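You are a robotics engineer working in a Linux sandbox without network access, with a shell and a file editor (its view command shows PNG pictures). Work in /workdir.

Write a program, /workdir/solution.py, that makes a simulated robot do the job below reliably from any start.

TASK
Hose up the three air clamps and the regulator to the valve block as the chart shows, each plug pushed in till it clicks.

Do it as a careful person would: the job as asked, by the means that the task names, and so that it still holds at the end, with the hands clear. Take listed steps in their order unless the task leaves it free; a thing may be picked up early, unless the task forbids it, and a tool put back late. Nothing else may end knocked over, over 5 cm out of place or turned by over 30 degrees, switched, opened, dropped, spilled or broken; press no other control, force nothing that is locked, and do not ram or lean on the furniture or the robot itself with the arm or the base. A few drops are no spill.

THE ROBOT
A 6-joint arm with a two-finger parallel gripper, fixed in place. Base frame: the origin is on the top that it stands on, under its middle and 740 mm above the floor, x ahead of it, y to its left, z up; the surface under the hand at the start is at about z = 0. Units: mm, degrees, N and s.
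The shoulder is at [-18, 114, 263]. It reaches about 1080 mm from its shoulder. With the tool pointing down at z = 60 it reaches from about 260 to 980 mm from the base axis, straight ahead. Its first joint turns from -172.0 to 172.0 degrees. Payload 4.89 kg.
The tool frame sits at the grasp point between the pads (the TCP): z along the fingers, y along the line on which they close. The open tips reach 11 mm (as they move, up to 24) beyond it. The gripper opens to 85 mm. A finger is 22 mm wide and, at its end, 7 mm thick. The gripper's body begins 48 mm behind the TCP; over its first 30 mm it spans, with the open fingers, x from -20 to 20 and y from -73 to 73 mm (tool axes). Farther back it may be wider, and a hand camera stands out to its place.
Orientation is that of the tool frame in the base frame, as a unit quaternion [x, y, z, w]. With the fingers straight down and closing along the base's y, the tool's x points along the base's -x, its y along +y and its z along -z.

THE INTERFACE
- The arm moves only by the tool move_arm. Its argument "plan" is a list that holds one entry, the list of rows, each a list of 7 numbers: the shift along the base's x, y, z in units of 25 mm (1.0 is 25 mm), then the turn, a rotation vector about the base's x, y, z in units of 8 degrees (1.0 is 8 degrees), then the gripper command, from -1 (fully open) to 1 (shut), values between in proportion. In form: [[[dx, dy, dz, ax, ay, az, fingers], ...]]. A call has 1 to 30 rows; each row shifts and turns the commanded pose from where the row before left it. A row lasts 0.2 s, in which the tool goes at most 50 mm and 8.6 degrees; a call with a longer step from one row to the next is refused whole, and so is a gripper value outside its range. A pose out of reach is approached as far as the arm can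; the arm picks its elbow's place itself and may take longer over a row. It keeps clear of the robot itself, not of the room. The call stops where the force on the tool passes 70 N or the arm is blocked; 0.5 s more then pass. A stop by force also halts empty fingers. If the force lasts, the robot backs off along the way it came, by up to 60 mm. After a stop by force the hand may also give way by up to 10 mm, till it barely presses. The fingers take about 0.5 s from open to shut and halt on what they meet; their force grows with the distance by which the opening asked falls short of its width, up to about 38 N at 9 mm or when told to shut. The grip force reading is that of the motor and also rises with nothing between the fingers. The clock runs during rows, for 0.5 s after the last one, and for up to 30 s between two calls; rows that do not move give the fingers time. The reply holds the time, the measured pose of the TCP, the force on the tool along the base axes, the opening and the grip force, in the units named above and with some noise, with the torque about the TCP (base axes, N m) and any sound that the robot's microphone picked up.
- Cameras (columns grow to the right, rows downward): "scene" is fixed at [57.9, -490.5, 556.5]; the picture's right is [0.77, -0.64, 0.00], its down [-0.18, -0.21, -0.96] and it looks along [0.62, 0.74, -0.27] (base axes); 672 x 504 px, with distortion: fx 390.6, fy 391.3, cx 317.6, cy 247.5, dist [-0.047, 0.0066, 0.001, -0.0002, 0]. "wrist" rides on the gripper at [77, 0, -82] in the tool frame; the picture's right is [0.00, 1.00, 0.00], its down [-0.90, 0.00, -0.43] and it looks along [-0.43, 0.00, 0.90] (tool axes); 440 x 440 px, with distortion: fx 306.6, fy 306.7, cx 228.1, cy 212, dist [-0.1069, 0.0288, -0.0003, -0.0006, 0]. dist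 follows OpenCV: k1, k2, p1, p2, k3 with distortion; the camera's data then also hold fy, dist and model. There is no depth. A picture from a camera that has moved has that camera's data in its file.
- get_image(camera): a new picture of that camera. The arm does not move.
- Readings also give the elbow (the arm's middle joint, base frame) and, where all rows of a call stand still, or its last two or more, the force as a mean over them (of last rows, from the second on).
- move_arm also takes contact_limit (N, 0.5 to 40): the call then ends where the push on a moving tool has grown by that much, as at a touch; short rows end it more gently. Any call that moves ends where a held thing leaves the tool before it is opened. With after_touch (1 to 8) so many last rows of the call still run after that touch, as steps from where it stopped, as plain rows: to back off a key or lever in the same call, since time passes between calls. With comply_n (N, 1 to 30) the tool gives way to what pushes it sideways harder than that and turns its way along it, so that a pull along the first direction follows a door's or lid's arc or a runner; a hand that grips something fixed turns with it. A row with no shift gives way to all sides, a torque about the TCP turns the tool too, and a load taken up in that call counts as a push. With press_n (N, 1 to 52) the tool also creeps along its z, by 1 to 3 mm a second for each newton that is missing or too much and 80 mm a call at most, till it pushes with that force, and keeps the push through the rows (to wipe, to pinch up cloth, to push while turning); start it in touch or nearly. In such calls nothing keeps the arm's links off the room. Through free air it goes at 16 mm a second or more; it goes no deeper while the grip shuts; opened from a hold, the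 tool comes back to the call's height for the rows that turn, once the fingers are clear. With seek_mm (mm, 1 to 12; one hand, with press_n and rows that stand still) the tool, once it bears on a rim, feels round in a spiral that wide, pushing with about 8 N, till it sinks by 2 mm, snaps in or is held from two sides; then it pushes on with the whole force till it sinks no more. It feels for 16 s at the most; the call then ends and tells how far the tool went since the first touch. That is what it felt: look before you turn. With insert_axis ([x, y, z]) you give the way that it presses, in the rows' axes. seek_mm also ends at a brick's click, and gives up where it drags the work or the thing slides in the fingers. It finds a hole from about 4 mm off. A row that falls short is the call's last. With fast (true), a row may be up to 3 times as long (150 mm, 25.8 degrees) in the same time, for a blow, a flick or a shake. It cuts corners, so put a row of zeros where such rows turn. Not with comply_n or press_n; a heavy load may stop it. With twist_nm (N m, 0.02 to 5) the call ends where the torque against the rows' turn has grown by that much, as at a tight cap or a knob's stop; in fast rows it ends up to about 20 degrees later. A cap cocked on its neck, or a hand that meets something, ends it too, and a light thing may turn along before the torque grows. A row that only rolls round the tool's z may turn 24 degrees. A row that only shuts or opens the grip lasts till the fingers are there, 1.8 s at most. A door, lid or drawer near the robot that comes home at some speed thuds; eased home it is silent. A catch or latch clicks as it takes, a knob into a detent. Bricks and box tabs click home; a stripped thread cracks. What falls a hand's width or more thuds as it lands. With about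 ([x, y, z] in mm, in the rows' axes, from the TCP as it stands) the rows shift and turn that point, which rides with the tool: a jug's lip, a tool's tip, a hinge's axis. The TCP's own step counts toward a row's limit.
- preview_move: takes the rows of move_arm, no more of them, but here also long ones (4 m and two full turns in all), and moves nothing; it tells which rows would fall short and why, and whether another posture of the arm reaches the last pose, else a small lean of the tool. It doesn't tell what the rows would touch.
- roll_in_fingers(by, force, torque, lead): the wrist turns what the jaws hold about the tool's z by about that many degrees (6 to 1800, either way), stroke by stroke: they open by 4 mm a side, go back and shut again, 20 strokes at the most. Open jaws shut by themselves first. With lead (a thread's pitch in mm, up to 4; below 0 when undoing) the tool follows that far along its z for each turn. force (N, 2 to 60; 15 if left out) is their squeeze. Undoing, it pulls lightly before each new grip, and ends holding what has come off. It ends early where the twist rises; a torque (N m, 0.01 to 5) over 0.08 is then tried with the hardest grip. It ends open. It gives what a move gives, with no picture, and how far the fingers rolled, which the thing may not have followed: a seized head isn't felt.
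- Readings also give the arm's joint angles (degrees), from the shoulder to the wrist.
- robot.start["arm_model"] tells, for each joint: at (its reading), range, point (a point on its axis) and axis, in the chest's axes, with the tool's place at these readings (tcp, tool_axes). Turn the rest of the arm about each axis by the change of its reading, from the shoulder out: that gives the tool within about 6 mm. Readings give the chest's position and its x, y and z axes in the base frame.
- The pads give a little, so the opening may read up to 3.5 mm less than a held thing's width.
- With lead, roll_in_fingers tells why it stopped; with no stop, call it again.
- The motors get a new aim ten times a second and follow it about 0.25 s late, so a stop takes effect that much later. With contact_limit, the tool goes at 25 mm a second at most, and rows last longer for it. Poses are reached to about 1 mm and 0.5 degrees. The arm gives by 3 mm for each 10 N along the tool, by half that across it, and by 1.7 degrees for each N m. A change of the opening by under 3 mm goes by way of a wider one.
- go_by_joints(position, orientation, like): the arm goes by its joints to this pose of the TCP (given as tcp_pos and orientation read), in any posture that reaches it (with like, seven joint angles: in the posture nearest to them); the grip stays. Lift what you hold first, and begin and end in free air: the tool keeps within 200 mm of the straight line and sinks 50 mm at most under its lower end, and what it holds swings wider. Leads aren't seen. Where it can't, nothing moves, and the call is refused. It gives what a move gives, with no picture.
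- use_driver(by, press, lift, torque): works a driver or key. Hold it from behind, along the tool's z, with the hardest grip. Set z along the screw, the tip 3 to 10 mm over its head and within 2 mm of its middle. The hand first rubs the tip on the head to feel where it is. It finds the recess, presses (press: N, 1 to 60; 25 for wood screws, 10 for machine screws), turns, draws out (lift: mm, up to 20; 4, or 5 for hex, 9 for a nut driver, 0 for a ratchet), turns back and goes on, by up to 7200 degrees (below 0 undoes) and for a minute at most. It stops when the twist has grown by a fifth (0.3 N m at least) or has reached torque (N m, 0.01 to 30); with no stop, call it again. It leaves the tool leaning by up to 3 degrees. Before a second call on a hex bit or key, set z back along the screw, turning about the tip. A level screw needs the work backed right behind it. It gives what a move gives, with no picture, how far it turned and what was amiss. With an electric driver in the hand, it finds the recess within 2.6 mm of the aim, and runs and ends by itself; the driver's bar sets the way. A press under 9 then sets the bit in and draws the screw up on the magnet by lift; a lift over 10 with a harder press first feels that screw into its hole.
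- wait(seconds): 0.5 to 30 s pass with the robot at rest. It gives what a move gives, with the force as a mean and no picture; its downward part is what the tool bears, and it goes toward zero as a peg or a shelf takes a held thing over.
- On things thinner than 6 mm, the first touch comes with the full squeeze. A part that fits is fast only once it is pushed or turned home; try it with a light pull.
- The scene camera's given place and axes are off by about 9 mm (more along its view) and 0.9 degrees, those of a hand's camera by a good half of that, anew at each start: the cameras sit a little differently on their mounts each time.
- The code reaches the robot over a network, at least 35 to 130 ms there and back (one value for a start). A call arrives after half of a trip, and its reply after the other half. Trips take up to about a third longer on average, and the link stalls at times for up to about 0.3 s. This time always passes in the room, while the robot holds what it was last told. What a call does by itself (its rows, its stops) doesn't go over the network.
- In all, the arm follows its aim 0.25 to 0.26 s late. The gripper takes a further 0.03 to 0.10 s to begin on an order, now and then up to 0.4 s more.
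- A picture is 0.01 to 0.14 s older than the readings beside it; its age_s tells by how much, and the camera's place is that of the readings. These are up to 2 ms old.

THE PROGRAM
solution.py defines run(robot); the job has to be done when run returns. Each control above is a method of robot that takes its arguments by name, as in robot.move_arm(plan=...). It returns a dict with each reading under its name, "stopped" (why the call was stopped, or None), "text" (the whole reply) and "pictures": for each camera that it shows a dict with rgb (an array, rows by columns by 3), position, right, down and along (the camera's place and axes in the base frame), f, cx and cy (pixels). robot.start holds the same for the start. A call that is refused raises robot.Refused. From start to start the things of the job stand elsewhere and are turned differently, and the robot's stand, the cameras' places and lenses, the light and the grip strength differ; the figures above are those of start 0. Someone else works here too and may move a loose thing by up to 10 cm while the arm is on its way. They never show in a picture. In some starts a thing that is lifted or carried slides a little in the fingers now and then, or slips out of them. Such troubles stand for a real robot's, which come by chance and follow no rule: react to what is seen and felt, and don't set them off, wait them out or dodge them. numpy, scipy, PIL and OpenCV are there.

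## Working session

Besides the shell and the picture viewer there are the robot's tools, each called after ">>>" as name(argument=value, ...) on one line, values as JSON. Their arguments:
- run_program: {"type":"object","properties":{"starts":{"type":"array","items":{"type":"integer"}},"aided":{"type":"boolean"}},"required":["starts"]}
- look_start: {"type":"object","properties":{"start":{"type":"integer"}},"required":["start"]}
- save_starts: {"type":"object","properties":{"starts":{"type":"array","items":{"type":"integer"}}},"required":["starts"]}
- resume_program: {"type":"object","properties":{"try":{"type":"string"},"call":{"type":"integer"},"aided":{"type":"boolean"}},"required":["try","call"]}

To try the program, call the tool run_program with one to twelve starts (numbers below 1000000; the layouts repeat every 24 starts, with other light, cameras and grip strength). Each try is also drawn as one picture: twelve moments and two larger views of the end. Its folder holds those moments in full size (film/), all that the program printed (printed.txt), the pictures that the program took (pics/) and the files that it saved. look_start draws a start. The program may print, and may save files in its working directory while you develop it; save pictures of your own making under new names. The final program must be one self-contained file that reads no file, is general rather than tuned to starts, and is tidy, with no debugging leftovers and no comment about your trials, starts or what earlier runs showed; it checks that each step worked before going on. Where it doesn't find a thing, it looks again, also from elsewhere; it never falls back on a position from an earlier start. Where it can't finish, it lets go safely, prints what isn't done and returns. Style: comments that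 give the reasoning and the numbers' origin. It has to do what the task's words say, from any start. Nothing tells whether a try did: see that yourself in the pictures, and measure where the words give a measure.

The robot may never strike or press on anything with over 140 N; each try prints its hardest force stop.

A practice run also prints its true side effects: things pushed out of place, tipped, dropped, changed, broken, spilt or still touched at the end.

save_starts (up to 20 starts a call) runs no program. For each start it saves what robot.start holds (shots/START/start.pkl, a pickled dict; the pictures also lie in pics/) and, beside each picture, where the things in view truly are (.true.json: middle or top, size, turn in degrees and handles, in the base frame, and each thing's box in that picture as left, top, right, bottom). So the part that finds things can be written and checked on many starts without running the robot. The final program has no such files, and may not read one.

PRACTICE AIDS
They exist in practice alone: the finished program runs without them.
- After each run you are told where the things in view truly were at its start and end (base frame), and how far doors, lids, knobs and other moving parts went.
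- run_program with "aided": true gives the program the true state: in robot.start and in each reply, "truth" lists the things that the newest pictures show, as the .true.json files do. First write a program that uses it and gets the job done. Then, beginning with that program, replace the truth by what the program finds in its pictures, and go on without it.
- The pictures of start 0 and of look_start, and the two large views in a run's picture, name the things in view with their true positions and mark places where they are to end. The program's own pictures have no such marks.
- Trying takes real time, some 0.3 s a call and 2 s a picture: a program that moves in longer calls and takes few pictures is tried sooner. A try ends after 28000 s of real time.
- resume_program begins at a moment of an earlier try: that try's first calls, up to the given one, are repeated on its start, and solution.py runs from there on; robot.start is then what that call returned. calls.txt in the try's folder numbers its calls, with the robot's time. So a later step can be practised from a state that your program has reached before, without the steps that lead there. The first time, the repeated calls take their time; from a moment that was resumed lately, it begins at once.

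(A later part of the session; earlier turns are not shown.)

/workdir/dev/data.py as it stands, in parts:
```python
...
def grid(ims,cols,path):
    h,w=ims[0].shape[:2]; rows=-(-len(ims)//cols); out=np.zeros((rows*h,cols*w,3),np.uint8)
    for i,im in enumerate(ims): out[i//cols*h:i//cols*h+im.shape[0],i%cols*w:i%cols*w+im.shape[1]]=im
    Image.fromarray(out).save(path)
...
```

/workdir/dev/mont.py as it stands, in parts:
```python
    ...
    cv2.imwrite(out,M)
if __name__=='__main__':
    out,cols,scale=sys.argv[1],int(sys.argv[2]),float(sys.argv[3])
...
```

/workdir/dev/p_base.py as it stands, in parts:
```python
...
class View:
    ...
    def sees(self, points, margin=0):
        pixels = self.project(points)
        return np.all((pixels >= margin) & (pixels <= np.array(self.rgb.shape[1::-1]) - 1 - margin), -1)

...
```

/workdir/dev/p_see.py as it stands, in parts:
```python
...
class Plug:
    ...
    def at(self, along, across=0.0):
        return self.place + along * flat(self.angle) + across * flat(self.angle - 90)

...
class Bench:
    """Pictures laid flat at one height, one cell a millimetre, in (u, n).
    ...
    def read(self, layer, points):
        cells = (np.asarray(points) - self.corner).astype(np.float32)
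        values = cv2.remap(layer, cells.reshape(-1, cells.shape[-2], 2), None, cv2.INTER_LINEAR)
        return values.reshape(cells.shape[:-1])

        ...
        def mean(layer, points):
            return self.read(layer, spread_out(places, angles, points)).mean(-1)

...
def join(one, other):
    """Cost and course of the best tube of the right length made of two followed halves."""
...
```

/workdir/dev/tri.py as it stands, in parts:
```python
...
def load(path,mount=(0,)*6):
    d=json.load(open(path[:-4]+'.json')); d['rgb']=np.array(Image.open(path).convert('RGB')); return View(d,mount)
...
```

>>> run_program(starts=[29,30])

```text
start 29: the program ran to its end; ended at 322 s after 191 calls; force stops 0; side effects: none; picture: runs/015_start29/film.png
truly, at the start (base frame, mm): red air hose middle [372.0, 135.0, 4.0]; red hose plug middle [248.0, 171.0, 8.0], turned 64.0 degrees; red hose plug middle [269.0, 213.0, 8.0], turned 64.0 degrees; blue air hose middle [423.0, 344.0, 4.0]; blue hose plug middle [300.0, 302.0, 8.0], turned 98.0 degrees; blue hose plug middle [294.0, 349.0, 8.0], turned 98.0 degrees; yellow air hose middle [458.0, 438.0, 4.0]; yellow hose plug middle [329.0, 447.0, 8.0], turned 75.0 degrees; yellow hose plug middle [341.0, 493.0, 8.0], turned 75.0 degrees; blue air hose middle [387.0, 542.0, 4.0]; blue hose plug middle [262.0, 511.0, 8.0], turned 93.0 degrees; blue hose plug middle [259.0, 558.0, 8.0], turned 93.0 degrees; yellow air hose middle [417.0, 631.0, 4.0]; yellow hose plug middle [289.0, 644.0, 8.0], turned 74.0 degrees; yellow hose plug middle [302.0, 689.0, 8.0], turned 74.0 degrees; blue air hose middle [401.0, 748.0, 4.0]
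truly, at the end (base frame, mm): red air hose middle [372.0, 135.0, 4.0]; red hose plug middle [248.0, 171.0, 8.0], turned 64.0 degrees; red hose plug middle [269.0, 213.0, 8.0], turned 64.0 degrees; blue air hose middle [423.0, 344.0, 4.0]; blue hose plug middle [300.0, 302.0, 8.0], turned 98.0 degrees; blue hose plug middle [294.0, 349.0, 8.0], turned 98.0 degrees; yellow air hose middle [458.0, 438.0, 4.0]; yellow hose plug middle [329.0, 447.0, 8.0], turned 75.0 degrees; yellow hose plug middle [341.0, 493.0, 8.0], turned 75.0 degrees; blue air hose middle [387.0, 542.0, 4.0]; blue hose plug middle [262.0, 511.0, 8.0], turned 93.0 degrees; blue hose plug middle [259.0, 558.0, 8.0], turned 93.0 degrees; yellow air hose middle [518.0, 650.0, 4.0]; yellow hose plug middle [399.0, 643.0, 9.0], turned 76.0 degrees; yellow hose plug middle [394.0, 623.0, 8.0], turned 98.0 degrees; blue air hose middle [335.0, 715.0, 37.0]
cal [209.57 442.56  -1.62 179.97] [-2.27 -1.17 -5.57  0.15 -0.62 -0.31] 0.06
43 pick b(316,-66,-17|0.99) [body a-5 l45 y0 r0 o30 e[0. 0.] c0.0] touch 0.8 h1.0 f1 w17.6 OK 
  3A r0 seen [0.5 1. ] 0 s0.95 f0.5 | [-0.5 18.1  0.3] ['snap']
  mate [(b(334,-79,-46|0.98), 34, 8)]
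79 pick b(333,-80,-46|0.99) [body a-5 l45 y0 r0 o30 e[0. 0.] c0.0] touch 0.3 h0.9 f1 w17.1 OK 
  WHITE CLOSE r-10 seen [-0.5 -1. ] 0 s0.97 f0.7 | [-1.2 16.6  0.6] ['snap']
116 pick y(413,-98,0|1.00) [body a-4 l45 y-20 r0 o39 e[0. 0.] c2.8] touch -0.5 h-0.2 f1 w17.9 OK 
  3B r0 seen [ 1.5 -1. ] 0 s1.00 f0.4 | [ 0.9 16.5  1.6] ['snap']
  mate [(y(247,-94,-16|0.99), 92, 87)]
  mate [(y(247,-94,-16|0.98), 98, 90)]
  mate [(y(384,-106,-53|0.86), 48, 14)]
159 pick y(382,-106,-54|1.00) [body a-5 l45 y0 r0 o30 e[3. 2.] c1.2] touch 0.2 h0.2 f1 w17.2 OK 
  WHITE OPEN r-20 seen [0.2 0.5] -6 s0.96 f0.4 | [ 0.4 14.5  2.3] [] +wiggle [-0.7 18.7  3.1] ['snap']
STOP None True [232.9 859.7  94.9] [245. 858.  97.] [58.8, 68.7, 0.0, 40.0, 95.9, 47.8, 41.9]
205 pick y(202,-82,-19|0.94) [body a-5 l45 y0 r0 o30 e[1. 4.] c1.2] touch 0.2 h0.9 f2 w17.0 OK 
STOP None True [238.3 512.4  70.9] [254. 512.  72.] [43.9, 35.7, 0.0, 104.3, 111.2, 62.7, 41.8]
STOP None True [241.8 511.6  68.9] [254. 512.  70.] [42.5, 36.6, 0.0, 104.2, 110.0, 60.2, 38.3]
  1B r0 seen [-0.2 -4.2] 5 s0.99 f1.3 | [-1.5 13.4  3.4] [] +wiggle [-1.5 13.7  4.3] [] | [-2.1 12.6  1.2] [] +wiggle [-1.7 13.5  2.2] []
  lay [302. -82.]
  no grasp y(297,-84,-4|0.93) y(296,-86,-5|0.96)
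282 pick y(274,-86,24|0.99) [thin a-55 l40 y-16 r0 o21 e[0. 0.] c13.4] touch 0.3 h0.6 f1 w5.5 OK move
  lay [ 184. -186.]
  no grasp y(227,-368,118|0.67) None
  no grasp y(227,-368,118|0.67) None
  no grasp y(227,-368,118|0.68) None
  no grasp y(227,-368,118|0.68) None
  no grasp y(227,-368,118|0.68) None
GAVE UP 5 11 {8, 9, 12, 13}
RESULT 4 321.9 ['pop']

start 30: the program ran to its end; ended at 325 s after 202 calls; force stops 0; side effects: none; picture: runs/015_start30/film.png
truly, at the start (base frame, mm): red air hose middle [195.0, -299.0, 4.0]; red hose plug middle [158.0, -176.0, 8.0], turned 6.0 degrees; red hose plug middle [204.0, -171.0, 8.0], turned 6.0 degrees; blue air hose middle [334.0, -353.0, 4.0]; blue hose plug middle [334.0, -224.0, 8.0], turned -10.0 degrees; blue hose plug middle [380.0, -232.0, 8.0], turned -10.0 degrees; yellow air hose middle [471.0, -336.0, 4.0]; yellow hose plug middle [430.0, -214.0, 8.0], turned 8.0 degrees; yellow hose plug middle [476.0, -207.0, 8.0], turned 8.0 degrees; blue air hose middle [591.0, -310.0, 7.0]; blue hose plug middle [540.0, -190.0, 8.0], turned 14.0 degrees; blue hose plug middle [584.0, -183.0, 8.0], turned 14.0 degrees; yellow air hose middle [654.0, -344.0, 6.0]; yellow hose plug middle [654.0, -217.0, 8.0], turned -12.0 degrees; yellow hose plug middle [703.0, -223.0, 8.0], turned -12.0 degrees; blue air hose middle [796.0, -364.0, 4.0]
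truly, at the end (base frame, mm): red air hose middle [195.0, -299.0, 4.0]; red hose plug middle [158.0, -176.0, 8.0], turned 6.0 degrees; red hose plug middle [204.0, -171.0, 8.0], turned 6.0 degrees; blue air hose middle [334.0, -353.0, 4.0]; blue hose plug middle [334.0, -224.0, 8.0], turned -10.0 degrees; blue hose plug middle [380.0, -232.0, 8.0], turned -10.0 degrees; yellow air hose middle [471.0, -336.0, 4.0]; yellow hose plug middle [430.0, -214.0, 8.0], turned 8.0 degrees; yellow hose plug middle [476.0, -207.0, 8.0], turned 8.0 degrees; blue air hose middle [591.0, -242.0, 8.0]; blue hose plug middle [484.0, -174.0, 8.0], turned 48.0 degrees; blue hose plug middle [496.0, -159.0, 8.0], turned 60.0 degrees; yellow air hose middle [590.0, -208.0, 25.0]; yellow hose plug middle [491.0, -133.0, 9.0], turned 50.0 degrees; yellow hose plug middle [515.0, -120.0, 50.0], turned 2.0 degrees; blue air hose middle [723.0, -235.0, 33.0]
cal [ 442.04 -110.18   -1.05   89.99] [ 0.14  4.44  0.76 -0.09 -0.43  0.22] 0.07
48 pick b(318,-133,8|1.00) [body a-5 l45 y0 r0 o30 e[0. 0.] c0.0] touch -0.1 h-0.1 f1 w17.3 OK 
  3A r0 seen [ 0.5 -1. ] 0 s0.96 f0.6 | [ 0.4 16.   1.5] ['snap']
  mate [(b(354,-102,-56|0.97), 38, 9)]
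87 pick b(354,-103,-56|1.00) [body a-5 l45 y0 r0 o30 e[0. 0.] c0.0] touch -0.0 h1.2 f1 w17.0 OK 
  WHITE CLOSE r0 seen [0.5 0. ] 0 s0.95 f0.6 | [ 0.8 17.2  1.1] ['snap']
126 pick y(424,-128,15|1.00) [body a-7 l35 y-10 r0 o35 e[0. 0.] c1.5] touch -0.3 h0.6 f1 w17.8 OK 
  3B r0 seen [1. 0.] 3 s1.00 f0.4 | [ 0.6 18.7  1.6] ['snap']
  mate [(y(392,-108,-59|0.98), 40, 14)]
169 pick y(392,-109,-59|1.00) [body a-5 l45 y0 r0 o30 e[3. 2.] c1.2] touch 0.2 h0.2 f2 w17.1 OK 
  WHITE OPEN r0 seen [-0.2  0.2] -3 s0.96 f0.3 | [-0.1 17.3  1.7] ['snap']
208 pick y(260,-117,-11|0.85) [body a-5 l45 y0 r0 o30 e[1. 4.] c1.2] touch 0.1 h0.8 f2 w16.9 OK 
  1B r0 seen [1.2 1.2] 2 s0.93 f0.5 | [ 1.2 17.7  0.6] ['snap']
  mate [(y(62,-26,39|0.85), 16, 13)]
STOP None True [ 501.  -157.8   43.8] [ 509. -149.   44.] [-46.5, 38.2, 0.0, 105.4, 101.9, 71.3, 20.0]
252 pick y(64,-26,37|1.00) [body a-4 l45 y-20 r0 o39 e[-12. -16.] c4.8] touch 9.0 h9.1 f8 w35.2 MISS move
  mate [(y(50,-24,46|0.94), 16, 12)]
  no grasp y(50,-24,46|0.94) y(52,-25,46|1.00)
  mate [(y(50,-24,46|0.94), 16, 12)]
  no grasp y(50,-24,46|0.94) y(52,-25,46|1.00)
  mate [(y(50,-24,46|0.94), 15, 11)]
  no grasp y(50,-24,46|0.94) y(52,-25,49|1.00)
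  mate [(y(50,-24,46|0.94), 15, 11)]
  no grasp y(50,-24,46|0.94) y(52,-25,46|1.00)
  mate [(y(50,-24,46|0.94), 16, 11)]
  no grasp y(50,-24,46|0.94) y(52,-25,46|1.00)
GAVE UP 5 11 {5, 8, 9, 12, 13}
RESULT 5 324.9 []
```

```bash
cd /workdir/dev; cat > ev.py <<'E'
from data import *
from p_job import *
def events(run):
    return pickle.load(open(glob.glob(f'/workdir/runs/{run}*/log.pkl')[0],'rb'))
if __name__=='__main__':
    ims=[]; A=sys.argv[1:]
    while A:
        run,kinds,lo,hi=A[:4]; A=A[4:]
        l=events(run); kinds=kinds.split(','); n=len(l['ev']); lo=int(lo); hi=int(hi)
        if lo<0: lo+=n; hi+=n
        for i,e in enumerate(l['ev']):
            if lo<=i<hi and (e[0] in kinds or kinds==['all']):
                v=e[1][0] if isinstance(e[1],list) else e[1]
                im=v.rgb.copy(); im=np.clip(im*(100/np.median(im))**0.7,0,255).astype(np.uint8)
                if e[0]=='top': im=cv2.resize(im[20:330,65:375],(380,380),interpolation=cv2.INTER_CUBIC)
                else: im=cv2.resize(im,(380,380),interpolation=cv2.INTER_AREA)
                cv2.putText(im,f'{run[-2:]}:{i} {e[0]}',(5,372),0,0.55,(255,255,255),1); ims.append(im)
        print(run,' '.join(f"{i}{e[0][:2]}" for i,e in enumerate(l['ev']) if lo<=i<hi))
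    grid(ims[:20],min(5,len(ims)) if len(ims)>8 or len(ims)==5 else min(4,len(ims)),'/workdir/dev/m1.png')
E
python3 ev.py 015_start29 top,stuck 1 26 015_start30 top,miss 1 22
```

```text
015_start29 1ho 2ha 3to 4ho 5ha 6to 7ho 8ha 9to 10to 11to 12ho 13ha 14to 15ho 16ha 17st 18st 19to 20ho 21ho 22to 23to 24to 25to
015_start30 1ho 2ha 3to 4ho 5ha 6to 7ho 8ha 9to 10ho 11ha 12to 13ho 14ha 15to 16ho 17mi 18to 19ho 20to 21ho
```

View /workdir/dev/m1.png

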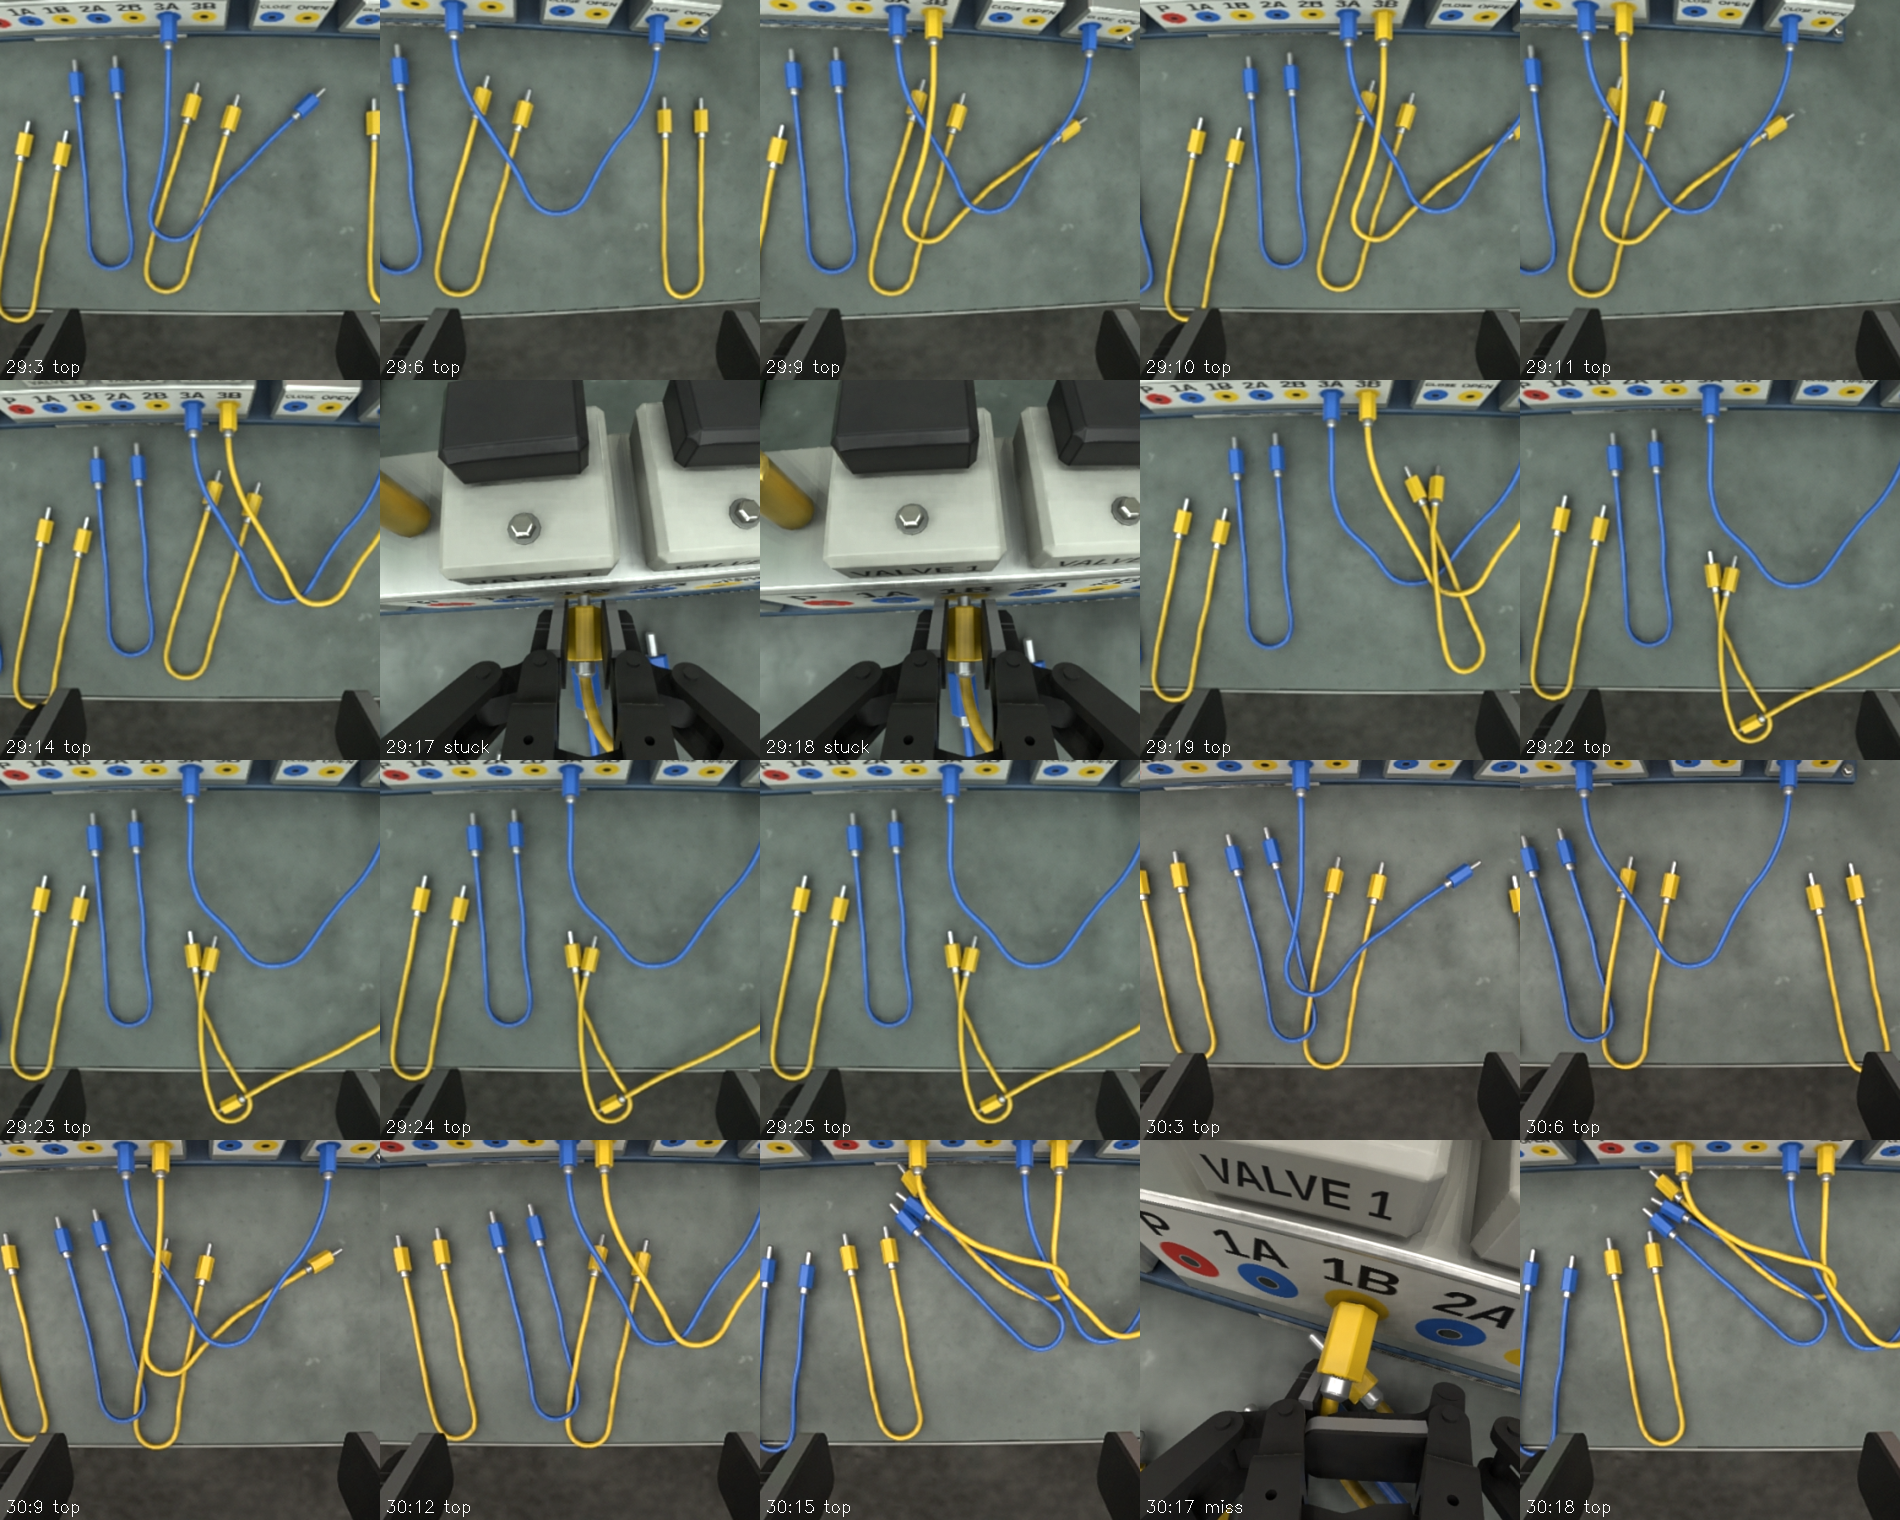

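```bash
cd /workdir/dev; cat > t_seat.py <<'E'
from data import *
from p_job import *
from ev import events
for run in ('015_start29','015_start30'):
    l=events(run); r=l['rail']
    for i,e in enumerate(l['ev']):
        if e[0]=='top' and i in (3,14,15,19,22):
            b=Bench(r,[e[1]],50); out=[]
            for p in range(14):
                if not e[1].sees(r.at(PORT_U[p],np.array([0,-40]),50),8).all(): continue
                prof=b.read(b.tint[PORT_COLOUR[p]],np.array([[(PORT_U[p]+d,n) for d in (-6,-5,5,6)] for n in range(-8,-40,-1)],float)).mean(1)
                if p in e[2] or prof.max()>0.3: out.append(f"{PORT_NAME[p]}{'*' if p in e[2] else ''}:{prof[2:16].mean():.2f},{8+prof.sum()/max(prof[2:16].mean(),.1):.1f}")
            print(run,i,*out)
E
python3 t_seat.py; grep -n "press_n\|seek" ../runs/015_start29/calls.txt | head -3 | cut -c1-400
```

```text
015_start29 3 1A:0.14,22.5 2A:0.10,22.5 3A*:1.00,26.7 ORANGE CLOSE:0.24,22.9 WHITE CLOSE:0.23,22.2
015_start29 14 1A:0.12,23.2 2A:0.09,21.0 3A*:1.00,26.7 3B*:1.00,26.8 ORANGE CLOSE:0.22,22.7 WHITE CLOSE*:1.00,26.7 WHITE OPEN*:1.00,27.1
015_start29 19 1A:0.15,22.4 2A:0.10,22.4 3A*:1.00,27.2 3B*:1.00,27.0 ORANGE CLOSE:0.23,22.7 WHITE CLOSE*:1.00,27.1 WHITE OPEN*:1.00,27.3
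015_start29 22 1A:0.16,22.3 2A:0.10,22.8 3A*:1.00,27.3 3B*:0.00,8.0 ORANGE CLOSE:0.22,22.3 WHITE CLOSE*:1.00,26.9 WHITE OPEN*:1.00,28.0
015_start30 3 1A:0.17,22.3 2A:0.11,22.3 3A*:1.00,26.4 ORANGE CLOSE:0.24,22.5 WHITE CLOSE:0.24,22.1
015_start30 15 GREEN CLOSE:0.26,22.3 1A:0.11,22.1 1B*:1.00,33.1 2A:0.08,19.4 3A*:1.00,26.6 3B*:1.00,27.2 ORANGE CLOSE:0.24,22.2
015_start30 22 GREEN CLOSE:0.26,22.3 1A:0.08,20.4 1B*:1.00,28.7 2A:0.11,22.2 3A*:1.00,26.5 3B*:1.00,27.0 ORANGE CLOSE:0.24,22.5
```

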